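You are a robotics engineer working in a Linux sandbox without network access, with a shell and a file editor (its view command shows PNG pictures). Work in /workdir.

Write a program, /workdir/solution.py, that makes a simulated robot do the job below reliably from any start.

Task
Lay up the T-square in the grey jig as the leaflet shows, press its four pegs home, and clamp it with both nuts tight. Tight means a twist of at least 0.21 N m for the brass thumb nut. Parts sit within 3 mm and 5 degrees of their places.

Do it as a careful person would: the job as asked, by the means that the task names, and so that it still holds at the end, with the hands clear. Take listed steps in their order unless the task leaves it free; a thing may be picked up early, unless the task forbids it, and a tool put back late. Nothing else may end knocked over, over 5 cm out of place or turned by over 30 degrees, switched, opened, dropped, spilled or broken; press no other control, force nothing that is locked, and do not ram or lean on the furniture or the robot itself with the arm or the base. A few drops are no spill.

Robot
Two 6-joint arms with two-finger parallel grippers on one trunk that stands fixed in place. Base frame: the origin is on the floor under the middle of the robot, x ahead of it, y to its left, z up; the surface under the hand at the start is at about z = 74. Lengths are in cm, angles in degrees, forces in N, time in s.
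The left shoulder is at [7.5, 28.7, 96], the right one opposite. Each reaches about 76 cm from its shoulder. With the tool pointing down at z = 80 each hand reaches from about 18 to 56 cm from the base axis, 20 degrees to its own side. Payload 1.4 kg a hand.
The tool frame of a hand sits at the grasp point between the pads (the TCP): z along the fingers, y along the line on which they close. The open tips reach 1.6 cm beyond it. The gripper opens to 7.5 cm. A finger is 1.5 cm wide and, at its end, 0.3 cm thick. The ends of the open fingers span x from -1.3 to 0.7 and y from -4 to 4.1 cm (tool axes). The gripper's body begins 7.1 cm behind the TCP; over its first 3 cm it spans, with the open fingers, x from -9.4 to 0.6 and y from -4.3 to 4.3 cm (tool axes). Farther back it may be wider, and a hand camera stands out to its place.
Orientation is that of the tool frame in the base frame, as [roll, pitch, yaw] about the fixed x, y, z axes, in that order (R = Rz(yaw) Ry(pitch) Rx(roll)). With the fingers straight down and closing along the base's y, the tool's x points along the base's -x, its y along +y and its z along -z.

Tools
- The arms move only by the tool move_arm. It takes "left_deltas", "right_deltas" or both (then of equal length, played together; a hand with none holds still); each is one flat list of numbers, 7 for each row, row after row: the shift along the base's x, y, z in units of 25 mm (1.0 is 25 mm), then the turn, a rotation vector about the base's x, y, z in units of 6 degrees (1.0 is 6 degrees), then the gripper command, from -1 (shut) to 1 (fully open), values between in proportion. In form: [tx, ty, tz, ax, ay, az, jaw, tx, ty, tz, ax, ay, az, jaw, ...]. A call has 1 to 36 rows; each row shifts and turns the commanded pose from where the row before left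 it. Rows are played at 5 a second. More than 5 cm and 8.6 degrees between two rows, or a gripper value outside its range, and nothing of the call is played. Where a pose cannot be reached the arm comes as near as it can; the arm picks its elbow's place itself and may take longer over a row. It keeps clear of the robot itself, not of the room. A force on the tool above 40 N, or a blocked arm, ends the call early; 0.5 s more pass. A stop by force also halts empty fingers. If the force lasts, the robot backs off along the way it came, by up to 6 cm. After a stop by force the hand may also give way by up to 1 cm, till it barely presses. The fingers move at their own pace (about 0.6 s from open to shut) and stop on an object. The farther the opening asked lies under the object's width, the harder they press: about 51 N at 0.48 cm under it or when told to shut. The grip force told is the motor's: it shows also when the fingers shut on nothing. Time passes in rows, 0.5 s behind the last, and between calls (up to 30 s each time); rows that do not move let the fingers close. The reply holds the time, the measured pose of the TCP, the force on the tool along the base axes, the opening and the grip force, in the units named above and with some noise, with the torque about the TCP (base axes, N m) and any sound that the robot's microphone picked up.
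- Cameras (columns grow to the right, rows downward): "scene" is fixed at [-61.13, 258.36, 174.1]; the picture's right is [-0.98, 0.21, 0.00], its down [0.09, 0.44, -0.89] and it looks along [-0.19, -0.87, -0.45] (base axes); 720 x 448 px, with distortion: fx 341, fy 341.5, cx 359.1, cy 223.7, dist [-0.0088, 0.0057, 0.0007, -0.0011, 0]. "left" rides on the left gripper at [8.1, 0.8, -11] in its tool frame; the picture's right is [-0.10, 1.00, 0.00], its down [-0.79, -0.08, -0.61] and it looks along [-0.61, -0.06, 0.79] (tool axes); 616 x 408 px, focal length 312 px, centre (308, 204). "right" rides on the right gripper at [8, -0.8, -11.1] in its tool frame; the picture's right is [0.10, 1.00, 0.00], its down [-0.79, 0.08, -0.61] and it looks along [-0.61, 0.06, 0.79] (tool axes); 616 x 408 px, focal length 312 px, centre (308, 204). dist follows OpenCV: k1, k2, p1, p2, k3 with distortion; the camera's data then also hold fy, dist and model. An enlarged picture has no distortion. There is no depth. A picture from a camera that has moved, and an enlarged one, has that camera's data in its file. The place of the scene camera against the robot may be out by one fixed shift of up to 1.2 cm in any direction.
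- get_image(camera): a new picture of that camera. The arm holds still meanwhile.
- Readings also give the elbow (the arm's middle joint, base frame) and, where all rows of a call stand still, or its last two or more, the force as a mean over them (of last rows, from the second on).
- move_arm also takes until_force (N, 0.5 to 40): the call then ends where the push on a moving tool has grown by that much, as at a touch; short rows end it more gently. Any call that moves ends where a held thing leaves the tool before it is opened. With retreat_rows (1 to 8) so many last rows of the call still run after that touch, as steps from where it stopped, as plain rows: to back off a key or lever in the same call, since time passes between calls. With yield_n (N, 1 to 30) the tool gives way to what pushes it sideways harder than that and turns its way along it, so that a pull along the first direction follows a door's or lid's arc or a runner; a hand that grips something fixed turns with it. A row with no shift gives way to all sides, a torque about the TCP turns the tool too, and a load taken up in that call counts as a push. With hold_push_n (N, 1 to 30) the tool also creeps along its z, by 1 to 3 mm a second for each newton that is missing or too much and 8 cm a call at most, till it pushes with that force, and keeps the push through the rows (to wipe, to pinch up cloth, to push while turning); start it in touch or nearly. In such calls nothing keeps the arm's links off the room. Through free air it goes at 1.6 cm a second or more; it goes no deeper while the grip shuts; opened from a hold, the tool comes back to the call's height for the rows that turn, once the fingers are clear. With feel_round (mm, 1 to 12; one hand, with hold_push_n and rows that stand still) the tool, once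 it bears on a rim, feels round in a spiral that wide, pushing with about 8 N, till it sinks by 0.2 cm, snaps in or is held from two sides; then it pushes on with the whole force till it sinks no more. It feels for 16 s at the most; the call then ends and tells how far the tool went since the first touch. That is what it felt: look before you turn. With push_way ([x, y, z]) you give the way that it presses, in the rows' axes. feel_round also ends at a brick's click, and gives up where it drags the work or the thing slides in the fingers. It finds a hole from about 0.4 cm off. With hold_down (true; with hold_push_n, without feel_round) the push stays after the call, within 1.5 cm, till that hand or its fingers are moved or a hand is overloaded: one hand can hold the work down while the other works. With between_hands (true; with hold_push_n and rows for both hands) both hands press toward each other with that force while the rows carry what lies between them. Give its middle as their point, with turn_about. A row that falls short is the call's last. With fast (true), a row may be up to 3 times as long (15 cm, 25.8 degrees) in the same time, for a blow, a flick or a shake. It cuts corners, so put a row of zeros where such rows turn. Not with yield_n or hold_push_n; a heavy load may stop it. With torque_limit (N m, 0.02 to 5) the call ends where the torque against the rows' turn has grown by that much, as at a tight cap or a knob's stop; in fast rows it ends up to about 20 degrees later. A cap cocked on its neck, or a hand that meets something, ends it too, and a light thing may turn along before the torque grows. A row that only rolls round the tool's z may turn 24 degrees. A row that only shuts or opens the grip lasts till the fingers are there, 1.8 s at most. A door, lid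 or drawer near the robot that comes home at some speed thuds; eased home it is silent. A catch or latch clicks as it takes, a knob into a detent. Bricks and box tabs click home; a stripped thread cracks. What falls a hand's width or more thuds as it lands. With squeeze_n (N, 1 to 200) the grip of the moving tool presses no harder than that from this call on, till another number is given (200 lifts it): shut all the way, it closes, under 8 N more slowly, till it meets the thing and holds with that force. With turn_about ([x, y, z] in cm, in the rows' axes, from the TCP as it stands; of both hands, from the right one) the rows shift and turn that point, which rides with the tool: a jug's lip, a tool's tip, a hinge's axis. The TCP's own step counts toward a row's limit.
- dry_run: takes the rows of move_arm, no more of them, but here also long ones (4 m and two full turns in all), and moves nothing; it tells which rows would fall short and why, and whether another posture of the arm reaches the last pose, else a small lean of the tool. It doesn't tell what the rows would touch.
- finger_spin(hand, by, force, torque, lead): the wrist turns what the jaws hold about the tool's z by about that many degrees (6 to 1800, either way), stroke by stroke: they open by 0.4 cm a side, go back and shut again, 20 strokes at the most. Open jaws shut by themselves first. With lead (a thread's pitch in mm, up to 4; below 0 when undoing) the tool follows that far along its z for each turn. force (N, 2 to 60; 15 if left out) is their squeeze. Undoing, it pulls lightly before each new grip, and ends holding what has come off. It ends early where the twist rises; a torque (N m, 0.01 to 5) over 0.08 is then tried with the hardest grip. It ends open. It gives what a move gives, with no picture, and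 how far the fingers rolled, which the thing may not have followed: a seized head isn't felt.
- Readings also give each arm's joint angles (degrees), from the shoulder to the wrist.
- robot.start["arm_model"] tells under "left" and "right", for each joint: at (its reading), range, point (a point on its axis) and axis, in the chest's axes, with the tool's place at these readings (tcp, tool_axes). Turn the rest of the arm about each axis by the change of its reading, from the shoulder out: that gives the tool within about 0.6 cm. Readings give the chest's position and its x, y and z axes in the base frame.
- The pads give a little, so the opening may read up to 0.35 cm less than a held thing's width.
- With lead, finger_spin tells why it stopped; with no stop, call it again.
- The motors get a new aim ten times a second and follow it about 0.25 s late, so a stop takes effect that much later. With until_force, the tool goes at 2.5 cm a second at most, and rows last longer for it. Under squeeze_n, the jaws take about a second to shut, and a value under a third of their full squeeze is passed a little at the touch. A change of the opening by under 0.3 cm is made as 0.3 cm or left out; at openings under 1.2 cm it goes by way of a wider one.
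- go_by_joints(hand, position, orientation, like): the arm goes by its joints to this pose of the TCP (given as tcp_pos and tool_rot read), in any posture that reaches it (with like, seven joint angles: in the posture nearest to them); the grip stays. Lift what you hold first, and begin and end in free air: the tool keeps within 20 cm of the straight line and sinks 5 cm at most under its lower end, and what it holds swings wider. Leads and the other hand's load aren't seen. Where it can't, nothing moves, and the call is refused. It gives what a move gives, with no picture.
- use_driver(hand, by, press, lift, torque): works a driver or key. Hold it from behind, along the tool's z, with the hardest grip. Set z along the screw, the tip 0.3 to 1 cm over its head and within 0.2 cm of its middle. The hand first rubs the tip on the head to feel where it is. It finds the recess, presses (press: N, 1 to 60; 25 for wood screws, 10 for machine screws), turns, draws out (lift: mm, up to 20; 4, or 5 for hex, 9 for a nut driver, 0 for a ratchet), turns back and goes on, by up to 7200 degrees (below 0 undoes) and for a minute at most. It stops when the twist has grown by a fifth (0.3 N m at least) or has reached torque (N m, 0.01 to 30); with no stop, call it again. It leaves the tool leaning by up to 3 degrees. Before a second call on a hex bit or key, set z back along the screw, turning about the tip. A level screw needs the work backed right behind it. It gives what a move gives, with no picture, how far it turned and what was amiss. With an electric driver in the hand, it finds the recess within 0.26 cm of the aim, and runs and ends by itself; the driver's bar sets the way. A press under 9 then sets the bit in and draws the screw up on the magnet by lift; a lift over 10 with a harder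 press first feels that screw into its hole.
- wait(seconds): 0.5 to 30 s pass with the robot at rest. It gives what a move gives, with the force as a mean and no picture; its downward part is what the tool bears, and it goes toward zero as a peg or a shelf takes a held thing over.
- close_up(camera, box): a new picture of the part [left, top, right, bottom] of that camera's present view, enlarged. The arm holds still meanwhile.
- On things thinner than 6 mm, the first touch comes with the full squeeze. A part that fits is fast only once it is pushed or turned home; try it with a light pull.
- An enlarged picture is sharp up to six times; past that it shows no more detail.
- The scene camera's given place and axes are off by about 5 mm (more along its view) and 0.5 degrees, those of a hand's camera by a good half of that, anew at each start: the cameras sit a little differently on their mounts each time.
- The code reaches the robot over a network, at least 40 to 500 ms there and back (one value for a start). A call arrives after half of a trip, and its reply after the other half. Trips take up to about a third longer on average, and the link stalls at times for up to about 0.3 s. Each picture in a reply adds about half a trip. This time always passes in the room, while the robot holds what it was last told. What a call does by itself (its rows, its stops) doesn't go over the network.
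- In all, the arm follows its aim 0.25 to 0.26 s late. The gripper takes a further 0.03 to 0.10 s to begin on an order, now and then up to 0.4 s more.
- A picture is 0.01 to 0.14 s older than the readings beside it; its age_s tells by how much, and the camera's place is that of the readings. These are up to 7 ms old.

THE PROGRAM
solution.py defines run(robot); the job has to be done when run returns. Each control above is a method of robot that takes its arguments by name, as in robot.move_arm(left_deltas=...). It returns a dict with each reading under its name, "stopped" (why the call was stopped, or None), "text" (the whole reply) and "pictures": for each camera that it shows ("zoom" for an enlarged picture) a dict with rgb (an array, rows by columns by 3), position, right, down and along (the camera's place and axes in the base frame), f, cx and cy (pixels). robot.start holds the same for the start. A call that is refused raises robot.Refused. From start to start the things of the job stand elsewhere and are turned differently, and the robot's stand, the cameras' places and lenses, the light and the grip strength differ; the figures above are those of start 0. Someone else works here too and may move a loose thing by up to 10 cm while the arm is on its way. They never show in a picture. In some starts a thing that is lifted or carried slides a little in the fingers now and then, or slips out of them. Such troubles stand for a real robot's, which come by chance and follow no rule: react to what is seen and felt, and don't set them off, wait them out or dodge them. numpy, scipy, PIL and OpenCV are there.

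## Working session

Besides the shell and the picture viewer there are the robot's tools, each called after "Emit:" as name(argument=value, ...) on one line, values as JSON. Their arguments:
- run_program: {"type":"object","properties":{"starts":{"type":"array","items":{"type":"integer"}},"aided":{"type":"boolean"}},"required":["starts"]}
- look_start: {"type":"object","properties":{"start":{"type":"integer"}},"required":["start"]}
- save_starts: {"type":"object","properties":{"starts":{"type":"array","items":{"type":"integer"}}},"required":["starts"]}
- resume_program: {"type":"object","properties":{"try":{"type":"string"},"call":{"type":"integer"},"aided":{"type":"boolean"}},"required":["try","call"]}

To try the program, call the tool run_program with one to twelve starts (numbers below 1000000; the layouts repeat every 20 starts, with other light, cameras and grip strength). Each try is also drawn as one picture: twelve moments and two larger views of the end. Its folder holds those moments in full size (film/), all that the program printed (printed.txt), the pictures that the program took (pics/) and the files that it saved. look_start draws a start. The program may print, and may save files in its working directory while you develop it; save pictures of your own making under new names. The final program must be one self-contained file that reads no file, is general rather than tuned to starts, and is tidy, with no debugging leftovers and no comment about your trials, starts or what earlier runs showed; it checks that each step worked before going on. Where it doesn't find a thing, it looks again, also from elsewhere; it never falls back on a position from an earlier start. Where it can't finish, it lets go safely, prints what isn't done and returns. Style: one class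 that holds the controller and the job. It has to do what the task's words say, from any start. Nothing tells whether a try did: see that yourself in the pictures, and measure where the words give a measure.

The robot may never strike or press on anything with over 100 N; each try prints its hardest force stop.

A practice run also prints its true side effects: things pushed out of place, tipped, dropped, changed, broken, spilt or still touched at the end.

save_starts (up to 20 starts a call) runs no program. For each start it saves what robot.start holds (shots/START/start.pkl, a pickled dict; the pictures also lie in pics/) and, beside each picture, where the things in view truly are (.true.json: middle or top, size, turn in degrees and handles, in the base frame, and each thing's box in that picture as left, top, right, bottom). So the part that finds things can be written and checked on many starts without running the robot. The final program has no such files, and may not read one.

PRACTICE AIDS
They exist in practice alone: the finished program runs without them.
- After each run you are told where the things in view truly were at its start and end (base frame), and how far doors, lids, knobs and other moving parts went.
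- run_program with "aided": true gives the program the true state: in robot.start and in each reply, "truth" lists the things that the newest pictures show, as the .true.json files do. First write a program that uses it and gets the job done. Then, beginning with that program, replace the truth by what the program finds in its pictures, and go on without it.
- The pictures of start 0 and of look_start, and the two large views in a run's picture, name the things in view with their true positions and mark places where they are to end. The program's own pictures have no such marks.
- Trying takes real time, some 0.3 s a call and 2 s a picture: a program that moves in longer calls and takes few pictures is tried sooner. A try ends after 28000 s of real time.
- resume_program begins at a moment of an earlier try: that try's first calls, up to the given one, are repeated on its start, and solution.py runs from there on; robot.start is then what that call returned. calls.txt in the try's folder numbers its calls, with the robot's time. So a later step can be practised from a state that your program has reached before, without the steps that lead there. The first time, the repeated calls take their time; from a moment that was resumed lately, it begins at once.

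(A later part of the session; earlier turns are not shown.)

```bash
cd /workdir; cat src/d_arm.py src/e_ctrl.py
```

```text
# ---------------------------------------------------------------- arms

BAND = np.array([0.34, 0.5, 0.92, 0.68, 0.6, 0.58])         # lag at which friction lets a joint go
BAND_GROWTH = np.array([0, 0.02, 0, 0.028, 0.023, 0])       # more of it for each cm of level leverage
SCATTER = np.array([0.09, 0.16, 0.27, 0.2, 0.13, 0.11])     # how unevenly a joint comes to rest
STIFFNESS = np.array([80, 80, 80, 11, 11, 11]) * np.pi / 180    # N m per degree of lag
RUN_UP = np.array([0.5, 0.6, 0.7, 0.7, 0.7, 0.7])
ELBOW_STRAIGHT = 18
SHOULDER, ELBOW = 1, 2


def make_arm(model, chest):
    """The chain of one arm's six moving joints."""
    joints = [i for i, (low, high) in enumerate(model["range"]) if high > low]
    limits = np.array(model["range"], float)[joints]
    limits[ELBOW, 0] = ELBOW_STRAIGHT
    axes = Rotation.from_matrix(np.array(model["tool_axes"]).T).as_matrix()
    return Record(joints=joints, limits=limits, zero=np.array(model["at"])[joints],
                  points=np.array(model["point"])[joints] + chest, axes=unit(np.array(model["axis"])[joints]),
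                  tool=pose(np.add(model["tcp"], chest), axes))


def forward(arm, angles):
    """The tool's pose, and its shift and turn per radian of each joint."""
    chain, points, axes = np.eye(4), [], []
    for point, axis, angle in zip(arm.points, arm.axes, np.radians(angles - arm.zero)):
        points.append(chain[:3, :3] @ point + chain[:3, 3])
        axes.append(chain[:3, :3] @ axis)
        spin = cv2.Rodrigues(axis * angle)[0]
        chain = chain @ pose(point - spin @ point, spin)
    tool = chain @ arm.tool
    return tool, np.vstack([np.cross(axes, tool[:3, 3] - points).T, np.transpose(axes)])


def friction(arm, angles):
    """How far each joint trails its aim while it moves."""
    return BAND + BAND_GROWTH * np.abs(forward(arm, angles)[1][2])


def bearing(arm, place):
    """The direction from the shoulder to a place."""
    return np.degrees(np.arctan2(place[1] - arm.points[0, 1], place[0] - arm.points[0, 0]))


def inverse(arm, goal, angles=None):
    """Joint angles for a tool pose, and the room (degrees) left to the nearest joint limit."""
    if angles is None:
        angles = np.array([bearing(arm, goal[:3, 3]) * arm.axes[0, 2], 50, 60, 60, 90, 0])
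    weight = np.array([1, 1, 1, 10, 10, 10])
    for _ in range(30):
        tool, rates = forward(arm, angles)
        error, rates = gap(goal, tool) * weight, rates * weight[:, None]
        if norm(error) < 0.002:
            break
        step = np.degrees(np.linalg.solve(rates.T @ rates + 0.3 * np.eye(6), rates.T @ error))
        angles = angles + step * min(1, 20 / np.abs(step).max())
        angles[ELBOW] = max(angles[ELBOW], ELBOW_STRAIGHT - 3)
    room = np.minimum(angles - arm.limits[:, 0], arm.limits[:, 1] - angles).min()
    return angles, room if norm(error) < 0.02 else min(room, 0) - norm(error)


def between(start, goal, step=2.0, angle=6.0):
    """Evenly spaced poses along the straight way to goal, the start left out."""
    way = gap(goal, start)
    count = int(max(1, np.ceil(norm(way[:3]) / step), np.ceil(np.degrees(norm(way[3:])) / angle)))
    return [pose(start[:3, 3] + t * way[:3], twist(t * way)[:3, :3] @ start[:3, :3])
            for t in np.arange(1, count + 1) / count]



# ---------------------------------------------------------------- the job

# Survey poses: x, y to the hand's own side, z, heading, tilt.
SURVEY = [(52, 27, 96, 0, 16), (43, 18, 95, 0, 7), (54, 9, 90, -10, 32), (44, 12, 92, -65, 10), (42, 3, 89, 15, 8)]
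# For each kind of part: the finger tips' height over its underside, and their places along it, best first.
GRIPS = {"dark cheek": (0.15, [-3.5, 2.5, -4.2, 3.2]), "red cheek": (0.04, [-3.0, 2.2, -3.8, 3.0]),
         "filler": (0.04, [-0.2, -0.9, 0.5]), "bar": (0.25, [-0.5, -3.0]), "peg": (2.0, [-0.25]), "nut": (0.5, [-0.3]),
         "stem": (0.05, [-13.0])}
AROUND = grid((-2, 2), (-2.5, 2.5), (-1.5, 1.5))    # what an enlarged view takes in round a point
STEM_SEAT = flat(0, HEAD + 1.9 - 14, 3.55, 90)
FREE_RUN = (NUT_START - NUT_HOME) / PITCH * 360     # degrees that take a nut from its start to the bar
TIGHT = 0.45                                        # N m read at the wrist, whose friction takes up to 0.15
SEEN = 0.56                                         # share of a part's edges that a picture must show
TRIES = 5


class TSquareJob:
    """The controller for the two soft arms, and the job that they do."""

    def __init__(self, robot):
        self.robot, self.reply, self.heard = robot, robot.start, ""
        self.hands = [Record(side=side, arm=make_arm(robot.start["arm_model"][side], robot.start["chest position"]),
                             jaw=1.0, held=None, grip=None, offsets=np.zeros(6), base=np.eye(4), mount=None, aside=sign)
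                      for side, sign in (("left", 1), ("right", -1))]
        self.read(robot.start)
        for hand in self.hands:
            hand.aim, hand.sent = hand.angles.copy(), hand.reading
        self.jig = Record(kind="jig", shape=jig_shape(), pose=None, home=None, lost=False)
        self.floor = TABLE + BOARD
        self.parts, self.fixtures, self.surveys = [], [], 0

    # ------------------------------------------------------------ the controller

    def read(self, reply):
        """Takes over the readings; the finely read tool pose sharpens the joint angles."""
        self.reply = reply
        self.heard += str(reply.get("heard", ""))
        for hand in self.hands:
            axes = Rotation.from_euler("xyz", reply[hand.side + "_tool_rot"], degrees=True).as_matrix()
            hand.reading = pose(reply[hand.side + "_tcp_pos"], axes)
            angles = np.array(reply[hand.side + "_joint angles"])[hand.arm.joints]
            tool, rates = forward(hand.arm, angles)
            weight = np.array([80, 80, 80, 1400, 1400, 1400])
            rates = np.vstack([rates * weight[:, None], 1600 * np.eye(6)])
            error = np.r_[gap(hand.reading, tool) * weight, np.zeros(6)]
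            hand.angles = angles + np.degrees(np.linalg.lstsq(rates, error, rcond=None)[0])
            hand.width = reply[hand.side + "_grip_width"]
            hand.force, hand.torque = np.array(reply[hand.side + "_wrist_force"]), np.array(reply[hand.side + "_torque"])
            if hand.held:
                hand.held.pose = self.tool(hand) @ hand.grip

    def other(self, hand):
        return self.hands[hand is self.hands[0]]

    def tool(self, hand, angles=None):
        """Where the tool truly is at these motor angles."""
        return hand.base @ forward(hand.arm, (hand.angles if angles is None else angles) + hand.offsets)[0]

    def solve(self, hand, goal, near=None):
        angles, room = inverse(hand.arm, inv(hand.base) @ goal, None if near is None else near + hand.offsets)
        angles = angles - hand.offsets
        return angles, min(room, (angles - hand.arm.limits[:, 0]).min(), (hand.arm.limits[:, 1] - angles).min())

    def play(self, *plans, hold=1, **options):
        """Sends each hand, given as (hand, aims), through its aims for the joints, one for each row.

        Returns whether a torque limit among the options ended the move.
        """
        sheets, pace = {}, 3 if options.get("fast") else 1
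        for hand, aims in plans:
            rows = []
            for aim in aims:
                hand.aim = np.clip(aim, *(hand.arm.limits.T + [[0.5], [-0.5]]))
                for goal in between(hand.sent, forward(hand.arm, hand.aim)[0], 4.8 * pace, 8.4 * pace):
                    way, hand.sent = gap(goal, hand.sent), goal
                    rows.append([*way[:3] / 2.5, *np.degrees(way[3:]) / 6, hand.jaw])
            sheets[hand.side] = rows, [0] * 6 + [hand.jaw]
        count = max(len(rows) for rows, _ in sheets.values()) + hold
        for first in range(0, count, 36):
            self.read(self.robot.move_arm(**options, **{
                side + "_deltas": np.ravel((rows + [still] * count)[:count][first:first + 36]).tolist()
                for side, (rows, still) in sheets.items()}))
            reason = self.reply["stopped"] or any("reach" in key for key in self.reply) and "a row fell short"
            if reason:
                for hand, _ in plans:
                    hand.aim, hand.sent = hand.angles, hand.reading
                    self.anchor(hand, hand.angles)
                if "torque_limit" in options and "torque" in reason:
                    return True
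                raise RuntimeError(f"a move ended early: {reason}")
        return False

    def anchor(self, hand, aim):
        """Ties the robot's commanded pose, which creeps over many calls, to an aim where the hand stands."""
        aim = np.clip(aim, *(hand.arm.limits.T + [[0.5], [-0.5]]))
        goal = forward(hand.arm, aim)[0]
        with contextlib.suppress(self.robot.Refused):
            self.read(self.robot.go_by_joints(
                hand=hand.side, position=goal[:3, 3].tolist(), like=list(self.reply[hand.side + "_joint angles"]),
                orientation=Rotation.from_matrix(goal[:3, :3]).as_euler("xyz", degrees=True).tolist()))
            hand.aim, hand.sent = aim, goal

    def lead(self, hand, path, force=None):
        """Aims that draw the joints along a path against their friction, and that push with force."""
        steps = np.clip(np.diff([hand.angles, *path], axis=0) / 0.08, -1, 1)
        aims = path + steps * [friction(hand.arm, angles) for angles in path]
        if force is not None:
            aims += [self.effort(hand, angles, force) for angles in path]
        return list(aims)

    def effort(self, hand, angles, force, torque=(0, 0, 0)):
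        """How far the aims must lie ahead of the joints for the tool to give a force and a torque."""
        return forward(hand.arm, angles + hand.offsets)[1].T @ np.r_[force / 100, torque] / STIFFNESS

    def trace(self, hand, goals, step=2.0, start=None):
        """The joint angles along straight ways through these tool poses."""
        path = [hand.angles if start is None else start]
        for goal in goals:
            for point in between(self.tool(hand, path[-1]), goal, step):
                angles, room = self.solve(hand, point, path[-1])
                if room < -6:
                    raise RuntimeError(f"the {hand.side} hand cannot get to {point[:3, 3].round(1)}")
                path.append(angles)
        return np.array(path[1:])

    def travel(self, hand, *goals, step=2.0, force=None):
        """Moves along straight ways, to within a few millimetres."""
        self.play((hand, self.lead(hand, self.trace(hand, goals, step), force)), hold=2)

    def relax(self, *hands):
        self.play(*[(hand, [hand.angles]) for hand in hands], hold=0)

    def settle(self, hand, want, rates, within):
        """Brings the joints to the wanted angles as finely as friction allows.

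        rates turns the joints' errors into lengths that matter. A joint stops unevenly but then
        stays put, so each try backs off and runs up only those joints that promise the best result.
        """
        rising = forward(hand.arm, want)[1][2]
        run_up = np.r_[1, -np.sign(rising[1:3]), -1, 1, 1]
        lag = np.outer((-1, 1), friction(hand.arm, want))
        for attempt in range(10):
            error = rates @ (want - hand.angles)
            if norm(error) < within * (1 + 0.08 * attempt):
                return
            choices = []
            for used in grid(*[(0, 1)] * 6)[1:]:
                some = rates * used
                step = np.linalg.solve(some.T @ some + 1e-4 * np.eye(6), some.T @ error)
                choices.append((norm(error - some @ step) ** 2 + 0.25 * norm(some * SCATTER) ** 2, used, step))
            _, used, step = min(choices, key=lambda choice: choice[0])
            way = np.where(np.abs(step) > 1.0, np.sign(step), run_up)
            ahead, behind = np.where(way > 0, lag[::-1], lag)
            target, rest = hand.angles + step, hand.angles + step + lag.mean(0)
            back = np.where(used & (np.abs(step) <= 1.0), target - way * RUN_UP + behind, rest - step)
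            forth = np.where(used, target + ahead, rest)
            still = np.where(used, 0, hand.aim - rest) * (np.abs(hand.aim - rest) < 0.3 * BAND)
            self.play((hand, [aim + still for aim in (back, back, forth, forth, forth, rest)]), hold=0)
            lag[(way > 0).astype(int), np.arange(6)] += used * 0.4 * np.clip(target - hand.angles, -0.6, 0.6)

    def leverage(self, hand, angles, points, weights=(1, 1, 1), turns=3.0):
        """How far points that ride on the tool go, and how far it turns, per degree of each joint."""
        rates = forward(hand.arm, angles + hand.offsets)[1] * np.pi / 180
        arms = np.asarray(points) - self.tool(hand, angles)[:3, 3]
        moves = [(rates[:3] + np.cross(rates[3:].T, arm).T) * np.c_[list(weights)] / len(arms) ** 0.5 for arm in arms]
        return np.vstack(moves + [turns * rates[3:]])

    def set_jaw(self, width, *hands, squeeze=200):
        for hand in hands:
            hand.jaw = float(np.clip(width / 3.75 - 1, -1, 1))
        self.play(*[(hand, []) for hand in hands], hold=2, squeeze_n=squeeze)

    # ------------------------------------------------------------ looking

    def gripper(self, hand):
        return Record(shape=gripper_shape(round(hand.width, 2)), pose=self.tool(hand), blur=0.2)

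    def look(self, hand, *details):
        """A shot from the hand's camera, with an enlarged view of each set of points in details."""
        picture = self.robot.get_image(camera=hand.side)["pictures"][hand.side]
        shot = Record(camera=self.tool(hand) @ hand.mount, views=[make_view(picture)], hand=hand,
                      angles=hand.angles.copy(), gripper=self.gripper(hand))
        for points in details:
            self.enlarge(shot, points)
        return shot

    def enlarge(self, shot, points):
        whole = shot.views[0]
        frame = np.array(whole.image.shape[1::-1])
        where = np.clip(pixels(whole, apply(inv(shot.camera), points)), 0, frame)
        size = frame * np.clip(((np.ptp(where, axis=0) + 16) / frame).max(), 1 / 5, 1 / 1.6)
        corner = np.clip((where.min(0) + where.max(0) - size) / 2, 0, frame - size)
        box = np.r_[corner, corner + size].round().astype(int).tolist()
        shot.views.append(make_view(self.robot.close_up(camera=shot.hand.side, box=box)["pictures"]["zoom"]))

    def find_mount(self, hand):
        """Measures how the camera sits on the hand, from the fingers in its picture."""
        picture = self.robot.start["pictures"][hand.side]
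        hand.mount = inv(hand.reading) @ camera_of(picture)
        shot = Record(camera=self.tool(hand) @ hand.mount, views=[make_view(picture)], hand=hand)
        fingers = Record(shape=finger_edges(hand.width), pose=self.tool(hand))
        tips = [apply(fingers.pose, grid((-3, 1), a * hand.width / 2 + span(0.8, 0.8), (-1.5, 1.8))) for a in (1, -1)]
        for points in tips:
            self.enlarge(shot, points)
        whole = Record(camera=shot.camera, views=shot.views[:1])
        field = edge_field(whole.views[0], np.zeros(whole.views[0].image.shape[:2], bool), 1.5)
        shifts = grid(span(0.8, 0.05), span(0.8, 0.05), [0]) @ shot.camera[:3, :3].T
        move = shift(*shifts[scan(whole, whole.views[0], field, *outline(fingers, shot.camera[:3, 3]), shifts).argmax()])
        for looks, reaches in ((whole, (4, 3, 3, 2, 2, 1.5)), (shot, (2, 1.5, 1.5, 1, 1))):
            move, met, _ = align([looks], [fingers], [], shot.camera, (0.25, 0.25, 0.25, 0.35, 0.35, 0.35), reaches, move)
        if met > 0.4:
            hand.mount = inv(fingers.pose) @ inv(move) @ shot.camera
```

```bash
cd /workdir; cat src/f_survey.py; sed -n 1,200p src/g_move.py
```

```text
    def spot_jig(self, shot):
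        """The jig's pose as this shot alone shows it and its covariance, or None."""
        fits = []
        for rough in jig_by_colour(shot, [shot.gripper], self.floor):
            move, met, spread = align([shot], [Record(shape=self.jig.shape, pose=rough)], [shot.gripper], rough,
                                      (1, 1, 1, 4, 4, 4), (5, 4, 4, 3, 3, 2, 2, 1.5, 1.5, 1, 1))
            if met > 0.55 and np.trace(spread[:3, :3]) < 0.15 ** 2 and lean_of(move @ rough) < 14:
                fits.append((met, move @ rough, spread))
        return max(fits, key=lambda fit: fit[0])[1:] if fits else None

    def calibrate(self, sightings):
        """Finds the joints' offsets that make all sightings of the jig agree, and the jig's pose."""
        mounts = [hand.mount for hand in self.hands]
        seen = [(shot, inv(shot.camera) @ found, inv(np.linalg.cholesky(spread + np.diag([0.1] * 3 + [0.003] * 3) ** 2)))
                for shot, found, spread in sightings]
        expected = np.tile([2, 2, 2, 3, 3, 4] + [0.3, 0.3, 0.5] + [0.006] * 3, 2)

        def misfit(values):
            self.jig.pose = flat(values[0], values[1], self.floor, values[2])
            for hand, mount, own in zip(self.hands, mounts, values[3:].reshape(2, -1)):
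                hand.offsets, hand.base, hand.mount = own[:6], shift(*own[6:9]), twist(np.r_[0, 0, 0, own[9:]]) @ mount
            errors = [weight @ untwist(inv(self.jig.pose) @ self.tool(shot.hand, shot.angles) @ shot.hand.mount @ jig)
                      for shot, jig, weight in seen]
            return np.concatenate(errors + [values[3:] / expected])

        first = sightings[0][1]
        start = np.r_[first[:2, 3], yaw_of(first), np.zeros(24)]
        return misfit(least_squares(misfit, start, x_scale=np.r_[1, 1, 1, expected], loss="soft_l1", f_scale=2).x)

    def survey(self):
        """Looks the work place over with both hands, finds the jig and calibrates the arms on it."""
        shots, sightings, elsewhere = [], [], shift(*np.array([-1, 2.5, 1]) * (0, 1, -1, 2)[self.surveys % 4])
        self.surveys += 1
        for hand in self.hands:
            hand.jaw = -1.0
            for x, y, z, heading, tilt in SURVEY:
                self.travel(hand, elsewhere @ pointing((x, y * hand.aside - 6, z), heading * hand.aside, tilt), step=3)
                shots.append(self.look(hand))
                found = self.spot_jig(shots[-1])
                if found:
                    sightings.append((shots[-1], *found))
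            self.travel(hand, pointing((36, 30 * hand.aside, 96), 0, 5), step=3)
        if any(sum(shot.hand is hand for shot, _, _ in sightings) < 2 for hand in self.hands):
            raise RuntimeError("the jig was not found")
        self.calibrate(sightings)
        for shot in shots:
            shot.gripper.pose = self.tool(shot.hand, shot.angles)
            shot.camera = shot.gripper.pose @ shot.hand.mount
        return shots

    def find_things(self):
        """Finds the jig and then the loose parts, the big ones first."""
        self.parts, self.fixtures = [], []
        shots, area = self.survey(), ((36, 82), (-54, 46))
        self.jig.home = self.jig.pose
        for kinds in (["stem"], ["bar"], ["dark cheek", "red cheek"], ["filler"] * 2, ["nut"] * 2, ["peg"] * 4):
            parts = [make_part(kind) for kind in kinds]
            if kinds[0] == "peg":
                found = search_pegs(shots, self.scene(), self.floor, area, len(parts))
            else:
                found = search(shots, self.scene(), parts[0], shift(z=self.floor + BATTEN * (kinds[0] != "nut")), area, len(parts))
            if found[-1][0] < (0.9 if kinds[0] == "peg" else 0.62):
                raise RuntimeError(f"a {kinds[0]} was not found")
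            if "red cheek" in kinds:
                found.sort(key=lambda one: redness(shots, apply(one[1], grid(span(6, 1), (-1, 1), [0.8]))))
            for part, (_, where) in zip(parts, found):
                part.pose = where
                if part.kind == "peg":
                    self.fixtures.append(Record(kind="socket", shape=socket_shape(), pose=where))
            self.parts += parts

    # ------------------------------------------------------------ following things

    def scene(self):
        return [self.jig] * (self.jig.pose is not None) + self.parts + self.fixtures

    def put_jig(self, where):
        self.jig.pose = where
        for part in self.parts:
            if part.seat is not None:
                part.pose = where @ part.seat

    def track(self, shots, things, pivot, spread, shifts):
        """The share of their edges that is met, and the move that takes things to where the shots show them.

        The first shot is searched through these shifts, which are given in the pivot's frame.
        """
        shot, view, grippers = shots[0], shots[0].views[0], [self.gripper(hand) for hand in self.hands]
        others = self.scene() + grippers
        points, along = map(np.vstack, zip(*[outline(thing, shot.camera[:3, 3], others) for thing in things]))
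        seen = in_frame(view, pixels(view, apply(inv(shot.camera), points)))
        if seen.sum() < 10:
            return 0, np.eye(4)
        shifts = shifts @ pivot[:3, :3].T
        field = edge_field(view, cover(shot, view, [shot.gripper]), 1.5)
        merit = scan(shot, view, field, *thin(points[seen], along[seen], 250), shifts)
        merit = merit * (1 - 0.15 * (norm(shifts, axis=1) / (norm(shifts, axis=1).max() + 1e-9)) ** 2)
        lands = pixels(view, apply(inv(shot.camera), points[seen].mean(0) + shifts))
        coarse = [Record(camera=one.camera, views=one.views[:1]) for one in shots]
        best = 0, np.eye(4)
        for rank in range(4):
            peak = merit.argmax()
            merit[norm(lands - lands[peak], axis=1) < 4] = -1
            for rounds in ((3, 2.5, 2, 2), (7, 6, 5, 4, 4, 3, 3, 2, 2))[:2 - (rank > 1)]:
                move = align(coarse, things, others, pivot, spread, rounds, shift(*shifts[peak]))[0]
                move, met, _ = align(shots, things, others, pivot, spread, (2, 1.5, 1.5, 1, 1), move)
                if met > best[0] + 0.02:
                    best = met, move
            if best[0] > 0.74:
                break
        return best

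    def jig_move(self, shot):
        """The move that takes the jig, with what lies in it, to where the shot shows it."""
        things = [self.jig] + [part for part in self.parts if part.seat is not None]
        met, move = self.track([shot], things, self.jig.pose @ shift(0, HEAD / 2, BED), (0.7, 0.7, 0.4, 0.6, 0.6, 2),
                               grid(span(1.2, 0.1), span(1.2, 0.1), [0]))
        self.jig.lost = met < 0.5
        if self.jig.lost:
            raise RuntimeError("the jig is not where it was")
        return move

    def see_jig(self, shot):
        self.put_jig(self.jig_move(shot) @ self.jig.pose)

    def side_view(self, hand, part):
        """A shot of a part from the watching hand, its camera corrected by the jig in the picture."""
        shot = self.look(hand, box_of(part, 2.5))
        shot.camera = inv(self.jig_move(shot)) @ shot.camera
        return shot

    def see_loose(self, shot, part, reach, rise=0.25):
        """Finds a part within reach of where it is expected, and by about rise above or below."""
        spread = 0.7, 0.7, rise, 2 * rise, 2 * rise, 3
        met, move = self.track([shot], [part], part.pose, spread, grid(span(reach, 0.1), span(reach, 0.1), [0]))
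        part.lost = met < SEEN
        if part.lost:
            raise RuntimeError(f"the {part.kind} is not where it was")
        part.pose = move @ part.pose

    def see_height(self, shot, part):
        """How far a peg or a nut in the jig stands above its seat."""
        met, move = self.track([shot], [part], part.pose, (0.03, 0.03, 1, 0.3, 0.3, 8), grid([0], [0], span(1.3, 0.03)))
        if met < 0.5:
            raise RuntimeError(f"the {part.kind} is not at its place")
        return (move @ part.pose - part.pose)[2, 3]

    def see_held(self, hand, *shots):
        """Measures how the held part sits in the fingers, where it may have slid or tipped."""
        part, pivot = hand.held, self.tool(hand) @ shift(0.4, 0, 1.2)
        for reach, tip in [(0.7, 0)] + [(1.4, tip) for tip in (0, 6, -6, 12, -12, 20, -20)]:
            part.pose = pivot @ turn(Y, tip) @ inv(pivot) @ self.tool(hand) @ hand.grip
            met, move = self.track(shots, [part], pivot, (0.3, 0.06, 0.3, 0.5, 2, 0.5),
                                   grid(span(reach, 0.07), [0], span(reach, 0.07)))
            part.lost = met < SEEN
            if not part.lost:
                part.pose = move @ part.pose
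                hand.grip = inv(self.tool(hand)) @ part.pose
                return
        part.pose = self.tool(hand) @ hand.grip
        raise RuntimeError(f"the {part.kind} is not as it was in the fingers")

    def see_work(self, hand, marks, watcher=None):
        """Measures the jig and the held part against each other, most finely round the part's marks."""
        shot = self.look(hand, *[apply(hand.held.pose, mark + AROUND) for mark in marks])
        self.see_jig(shot)
        self.see_held(hand, *[self.side_view(watcher, hand.held)] if watcher else [], shot)

    # ------------------------------------------------------------ moving things

    def clearance(self, tool, width, things, load=()):
        """How far a hand with this opening, and its load, keep from things and from the board."""
        movers = [Record(shape=gripper_shape(round(width, 1), True), pose=tool), *load]
        lowest = min(apply(mover.pose, corners)[:, 2].min() for mover in movers for corners, _ in mover.shape.solids)
        return min([lowest - self.floor + 0.6] + [apart(mover, thing) for mover in movers for thing in things])

    def raised(self, hand, angles, height):
        """These joint angles with the tool lifted by about so much, by the shoulder alone."""
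        return angles + np.eye(6)[SHOULDER] * np.degrees(height / forward(hand.arm, angles)[1][2, SHOULDER])

    def rise(self, hand, height, step=1.0):
        """Lifts the tool straight up or, near the limits of the joints, by the shoulder alone."""
        goal = shift(z=height) @ self.tool(hand)
        if self.solve(hand, goal, hand.angles)[1] > 8:
            return self.travel(hand, goal, step=step)
        path = np.linspace(hand.angles, self.raised(hand, hand.angles, height), int(height / step) + 2)
        self.play((hand, self.lead(hand, path[1:])), hold=2)

    def route(self, hand, goal):
        """Goes up, across and down to a tool pose, as low as the things on the way allow."""
        last, room = self.solve(hand, goal)
        if room < -6:
            raise RuntimeError(f"the {hand.side} hand cannot get to {goal[:3, 3].round(1)}")
        here, things = self.tool(hand), [thing for thing in self.scene() if thing is not hand.held]
        things += [self.gripper(other) for other in self.hands if other is not hand]
        width = max(hand.width, 3.75 * (hand.jaw + 1))
        for height in min(here[2, 3], goal[2, 3]) + np.arange(0, 20, 1.0):
            corners = [self.raised(hand, angles, max(height - end[2, 3], 0)) for angles, end in ((hand.angles, here), (last, goal))]
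            count = max(norm((goal - here)[:3, 3]) / 2.5, np.abs(corners[1] - corners[0]).max() / 6)
            across = np.linspace(*corners, int(count) + 2)
            tools = (self.tool(hand, angles) for angles in across)
            if all(self.clearance(tool, width, things, [placed(hand.held, tool @ hand.grip)] if hand.held else []) > 1.3
                   for tool in tools):
                break
        up, down = (np.linspace(a, b, int(np.ceil(np.abs(b - a).max() / 2)) + 1)[1:]
                    for a, b in ((hand.angles, corners[0]), (corners[1], last)))
        aims = self.lead(hand, np.vstack([up, across[1:], down]))
        for corner in (len(aims) - len(down), len(up)):
            aims[corner:corner] = aims[corner - 1:corner]
        self.play((hand, aims), hold=2)
        self.anchor(hand, hand.aim)

    def stand(self, hand, where):
        if norm((where - self.tool(hand))[:3, 3]) > 3:
            self.route(hand, where)

    def park(self, hand):
        self.stand(hand, pointing((36, 30 * hand.aside, 94), 0, 5))

    def watch(self, hand, place):
        """Puts a hand where its camera sees a place in the jig from its own side, out of the other's way."""
        hand.jaw = 1.0
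        self.stand(hand, pointing(apply(self.jig.pose, place), -65 * hand.aside, 36) @ shift(5, 0, -24))

    def slide_jig(self, goal):
        """Slides the jig over the board, holding it by the fences at its head and at its tail."""
        holds = tipped((-7.9, HEAD, 2.5), 0, 5), tipped((0, TAIL - 0.6, 2.5), 90, 14)
        for hand, hold in zip(self.hands, holds):
            hand.jaw = 1.0
            self.route(hand, shift(z=4) @ self.jig.pose @ hold)
            self.see_jig(self.look(hand))
            self.travel(hand, self.jig.pose @ hold, step=1)
        self.set_jaw(0, *self.hands)
        if any(abs(hand.width - 5.4) > 0.5 for hand in self.hands):
            raise RuntimeError("the jig's fences are not in the fingers")
        move = levelled(goal) @ inv(levelled(self.jig.pose))
        move[2, 3] = 0
        ends = [move @ self.tool(hand) for hand in self.hands]
        for pull in (3, 4, 5, 6):
            misses = [(end - self.tool(hand))[:3, 3] * (1, 1, 0) for hand, end in zip(self.hands, ends)]
            if norm(misses, axis=1).max() < 0.5:
                break
            plans = [(hand, self.lead(hand, self.trace(hand, [end], norm(miss) / 12 + 0.01), pull * miss / max(norm(miss), 0.5)))
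                     for hand, end, miss in zip(self.hands, ends, misses)]
            self.play(*plans, hold=2)
        self.relax(*self.hands)
        self.set_jaw(7.5, *self.hands)
        self.put_jig(move @ self.jig.pose)
        for hand in self.hands[::-1]:
            self.rise(hand, 6, 2)
        self.see_jig(self.look(self.hands[0]))
        if norm(gap(goal, self.jig.pose)[:2]) > 1.2:
            raise RuntimeError("the jig did not slide all the way")

    def ease(self, hand, part, where, grip, opening):
        """How comfortable a grip is with the part at this pose: one at best, below zero if unfit."""
        tool = where @ grip
        if abs(wrap(yaw_of(tool @ turn(Y, 180)) - bearing(hand.arm, tool[:3, 3]))) > 112:
            return -9
        angles, room = self.solve(hand, tool)
        room = min(room / 15, (angles[ELBOW] - ELBOW_STRAIGHT) / 36, 1)
        if room < 0:
            return room
        return room * min(self.clearance(tool, opening, [thing for thing in self.scene() if thing.shape is not part.shape]) / 0.5, 1)

    def best_turn(self, hand, part, where, grip, gape):
        """The ease of a grip, and the part's pose, for the best of the turns at which it looks the same."""
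        turns = [where @ turn(Z, yaw) for yaw in np.arange(0, 360, part.period)]
        return max(((self.ease(hand, part, one, grip, part.size[1] + gape), one) for one in turns), key=lambda one: one[0])
```

```bash
cd /workdir; sed -n 201,360p src/g_move.py
```

```text
    def choose_grip(self, part, seat):
        """The merit, hand, grip and turned pose of the part that serve best where it lies and at its seat."""
        low, spots = GRIPS[part.kind]
        choices = []
        for hand in self.hands:
            for spot, tilt in grid(spots, np.arange(2, 42, 4)):
                grip = tipped((spot, 0, low), 0, tilt)
                lying, where = self.best_turn(hand, part, part.pose, grip, 1.8)
                seated = self.best_turn(hand, part, self.jig.pose @ seat, grip, 0.8)[0] if lying > 0 else lying
                merit = 0.85 * min(lying, seated) + 0.15 * max(lying, seated) - 0.002 * tilt - 0.02 * spots.index(spot)
                choices.append((merit, hand, grip, where))
        return max(choices, key=lambda choice: choice[0])

    def steepest(self, hand, place, heading, offset=shift(-0.66, 0, -1.6), room=10):
        """The steepest tool pose, by offset from a place, that leaves the joints so many degrees of room."""
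        tools = [pointing(place, heading, tilt) @ offset for tilt in range(10, 56)]
        return next((tool for tool in tools if self.solve(hand, tool)[1] > room), tools[-1])

    def views(self, hand, place, *details):
        """Shots of a place from above, from one side after another."""
        self.park(self.other(hand))
        for aside in (0, -35, 35):
            self.route(hand, self.steepest(hand, place, bearing(hand.arm, place) + aside, shift(5, 0, -18)))
            yield self.look(hand, *details)

    def second_looks(self, hand, place, *details):
        """A shot from where the hand is, and then others from above."""
        yield self.look(hand, *details)
        yield from self.views(hand, place, *details)

    def nearest_hand(self, place):
        return min(self.hands, key=lambda hand: norm(hand.arm.points[0] - place))

    def see_lying(self, shot, part, roughs):
        """The best fit of a part near these rough poses, lying flat or propped up at a side or an end."""
        tip, best = np.degrees(BATTEN / part.size[0]), (0, roughs[0])
        for roll, pitch in (0, 0), (0, tip), (0, -tip), (25, 0), (-25, 0):
            for rough in roughs:
                part.pose = rough @ turn(X, roll) @ turn(Y, pitch)
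                met, move = self.track([shot], [part], part.pose, (1, 1, 0.3, 0.6 + abs(roll) / 5, 0.6 + abs(pitch), 3),
                                       grid(span(1.2, 0.15), span(1.2, 0.15), [0]))
                if met > best[0] + 0.03:
                    best = met, move @ part.pose
            if best[0] > 0.8:
                break
        return best

    def seek(self, part):
        """Looks for a part round the place where it should be, until one look is sure or two agree."""
        others, expected, shots, guesses = [thing for thing in self.scene() if thing is not part], part.pose, [], []
        planes = [flat(*expected[:2, 3], self.floor + level) for level in (0, BATTEN)]
        if 1 < lean_of(expected) < 20 and expected[2, 3] < self.floor + BATTEN:
            planes.append(expected)
        area = np.outer((1, 1), (-1, 1)) * (12 + part.size[0] / 2)
        for shot in self.views(self.nearest_hand(expected[:3, 3]), expected[:3, 3]):
            shots.append(shot)
            finds = sorted((search(shots, others, part, plane, area, 1)[0] for plane in planes), key=lambda one: -one[0])
            met, where = self.see_lying(shot, part, [where for merit, where in finds if merit > finds[0][0] - 0.1])
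            agreed = met > SEEN and any(norm((where - guess)[:3, 3]) < 1 for guess in guesses)
            part.lost = finds[0][0] < 0.45 or not (met > 0.76 or agreed)
            part.pose = expected if part.lost else where
            if not part.lost:
                return
            guesses += [where] * int(met > SEEN)
        raise RuntimeError(f"the {part.kind} was not found")

    def seek_jig(self):
        middle = self.jig.pose[:3, 3]
        for shot in self.views(next((hand for hand in self.hands if hand.held), self.hands[0]), middle):
            found = self.spot_jig(shot)
            if found:
                self.put_jig(found[0])
                return self.see_jig(shot)
        raise RuntimeError("the jig was not found")

    def press(self, hand, goal, force, step=0.35):
        """Goes slowly to a tool pose, and there builds up a push."""
        path = self.trace(hand, [goal], step)
        aims = self.lead(hand, path)
        self.play((hand, aims + [aims[-1] + self.effort(hand, path[-1], force * share) for share in np.linspace(0, 1, 5)]))

    def grasp(self, hand, part, goal):
        """Brings the open fingers from close by to a tool pose, and shuts them on a part."""
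        want = self.solve(hand, goal, hand.angles)[0]
        self.settle(hand, want, self.leverage(hand, want, apply(goal, [(0, 0, 1.6)]), (0.6, 0.6, 1), 2), 0.08)
        askew = untwist(inv(self.tool(hand)) @ goal)
        self.set_jaw(0, hand)
        part.lost = not -0.5 < hand.width - part.size[1] < 0.3
        if part.lost:
            raise RuntimeError(f"the {part.kind} is not between the fingers")
        return askew

    def pick(self, hand, part, grip):
        """Takes a part up, with the tool at this pose in the part's frame."""
        hand.jaw = (part.size[1] + 1.8) / 3.75 - 1
        self.route(hand, shift(z=3.5) @ part.pose @ grip)
        self.see_loose(self.look(hand, box_of(part, 1.5)), part, 1.8)
        self.travel(hand, shift(z=0.2) @ part.pose @ grip, step=0.8)
        self.see_loose(self.look(hand, apply(self.tool(hand), grid((-3, 3), (-3, 3), [1.6]))), part, 0.4)
        askew = self.grasp(hand, part, part.pose @ grip)
        hand.held, hand.grip, part.home = part, twist(askew * (1, 0, 1, 0, 1, 0)) @ inv(grip), part.pose
        self.rise(hand, 2.5, 0.6)
        self.see_held(hand, self.look(hand))

    def line_up(self, hand, entry, marks, within, watcher=None):
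        """Hovers where the shoulder alone, going down, takes the held part to a pose in the jig.

        marks are the points of the part that have to meet their guides. Returns the shoulder's way.
        """
        for attempt in range(6):
            want = self.solve(hand, self.jig.pose @ entry @ inv(hand.grip))[0]
            rates = self.leverage(hand, want, apply(self.jig.pose @ entry, marks))
            arc = rates[:, SHOULDER]
            way = arc @ rates @ (want - hand.angles) / (arc @ arc)
            rates = rates - 0.88 * np.outer(arc, arc @ rates) / (arc @ arc)
            want = self.raised(hand, want, 1.0)
            miss = norm(rates @ (want - hand.angles))
            if attempt == 5 or attempt > 1 and miss < within + 0.015 * attempt:
                return way
            if attempt == 0:
                self.route(hand, shift(z=0.9) @ self.tool(hand, want))
            else:
                self.settle(hand, want, rates, within)
            self.see_work(hand, marks, watcher)

    def dip(self, hand, way, depth):
        """Turns the shoulder alone by way, and on till the tool should be lower by depth."""
        goal = self.raised(hand, hand.angles + way * np.eye(6)[SHOULDER], -depth)
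        self.play((hand, self.lead(hand, np.linspace(hand.angles, goal, 9)[1:])), hold=2)

    def release(self, hand):
        self.relax(hand)
        hand.held = None
        self.set_jaw(hand.width + 0.9, hand)
        self.rise(hand, 3)

    def put_back(self, hand):
        """Lays the held part down where it was taken from."""
        part, goal = hand.held, hand.held.home @ inv(hand.grip)
        self.route(hand, shift(z=2.5) @ goal)
        self.press(hand, goal, -2 * Z)
        self.release(hand)
        part.pose = part.home

    def shove(self, hand, start, way):
        """Sets the shut finger tips down at a tool pose and pushes them along a level way and back."""
        hand.jaw = -1.0
        self.route(hand, shift(z=3) @ start)
        self.travel(hand, start, step=0.8)
        self.travel(hand, shift(*way) @ start, step=0.3)
        self.travel(hand, shift(*-0.8 * unit(way)) @ self.tool(hand), step=0.4)
        self.rise(hand, 4)
```

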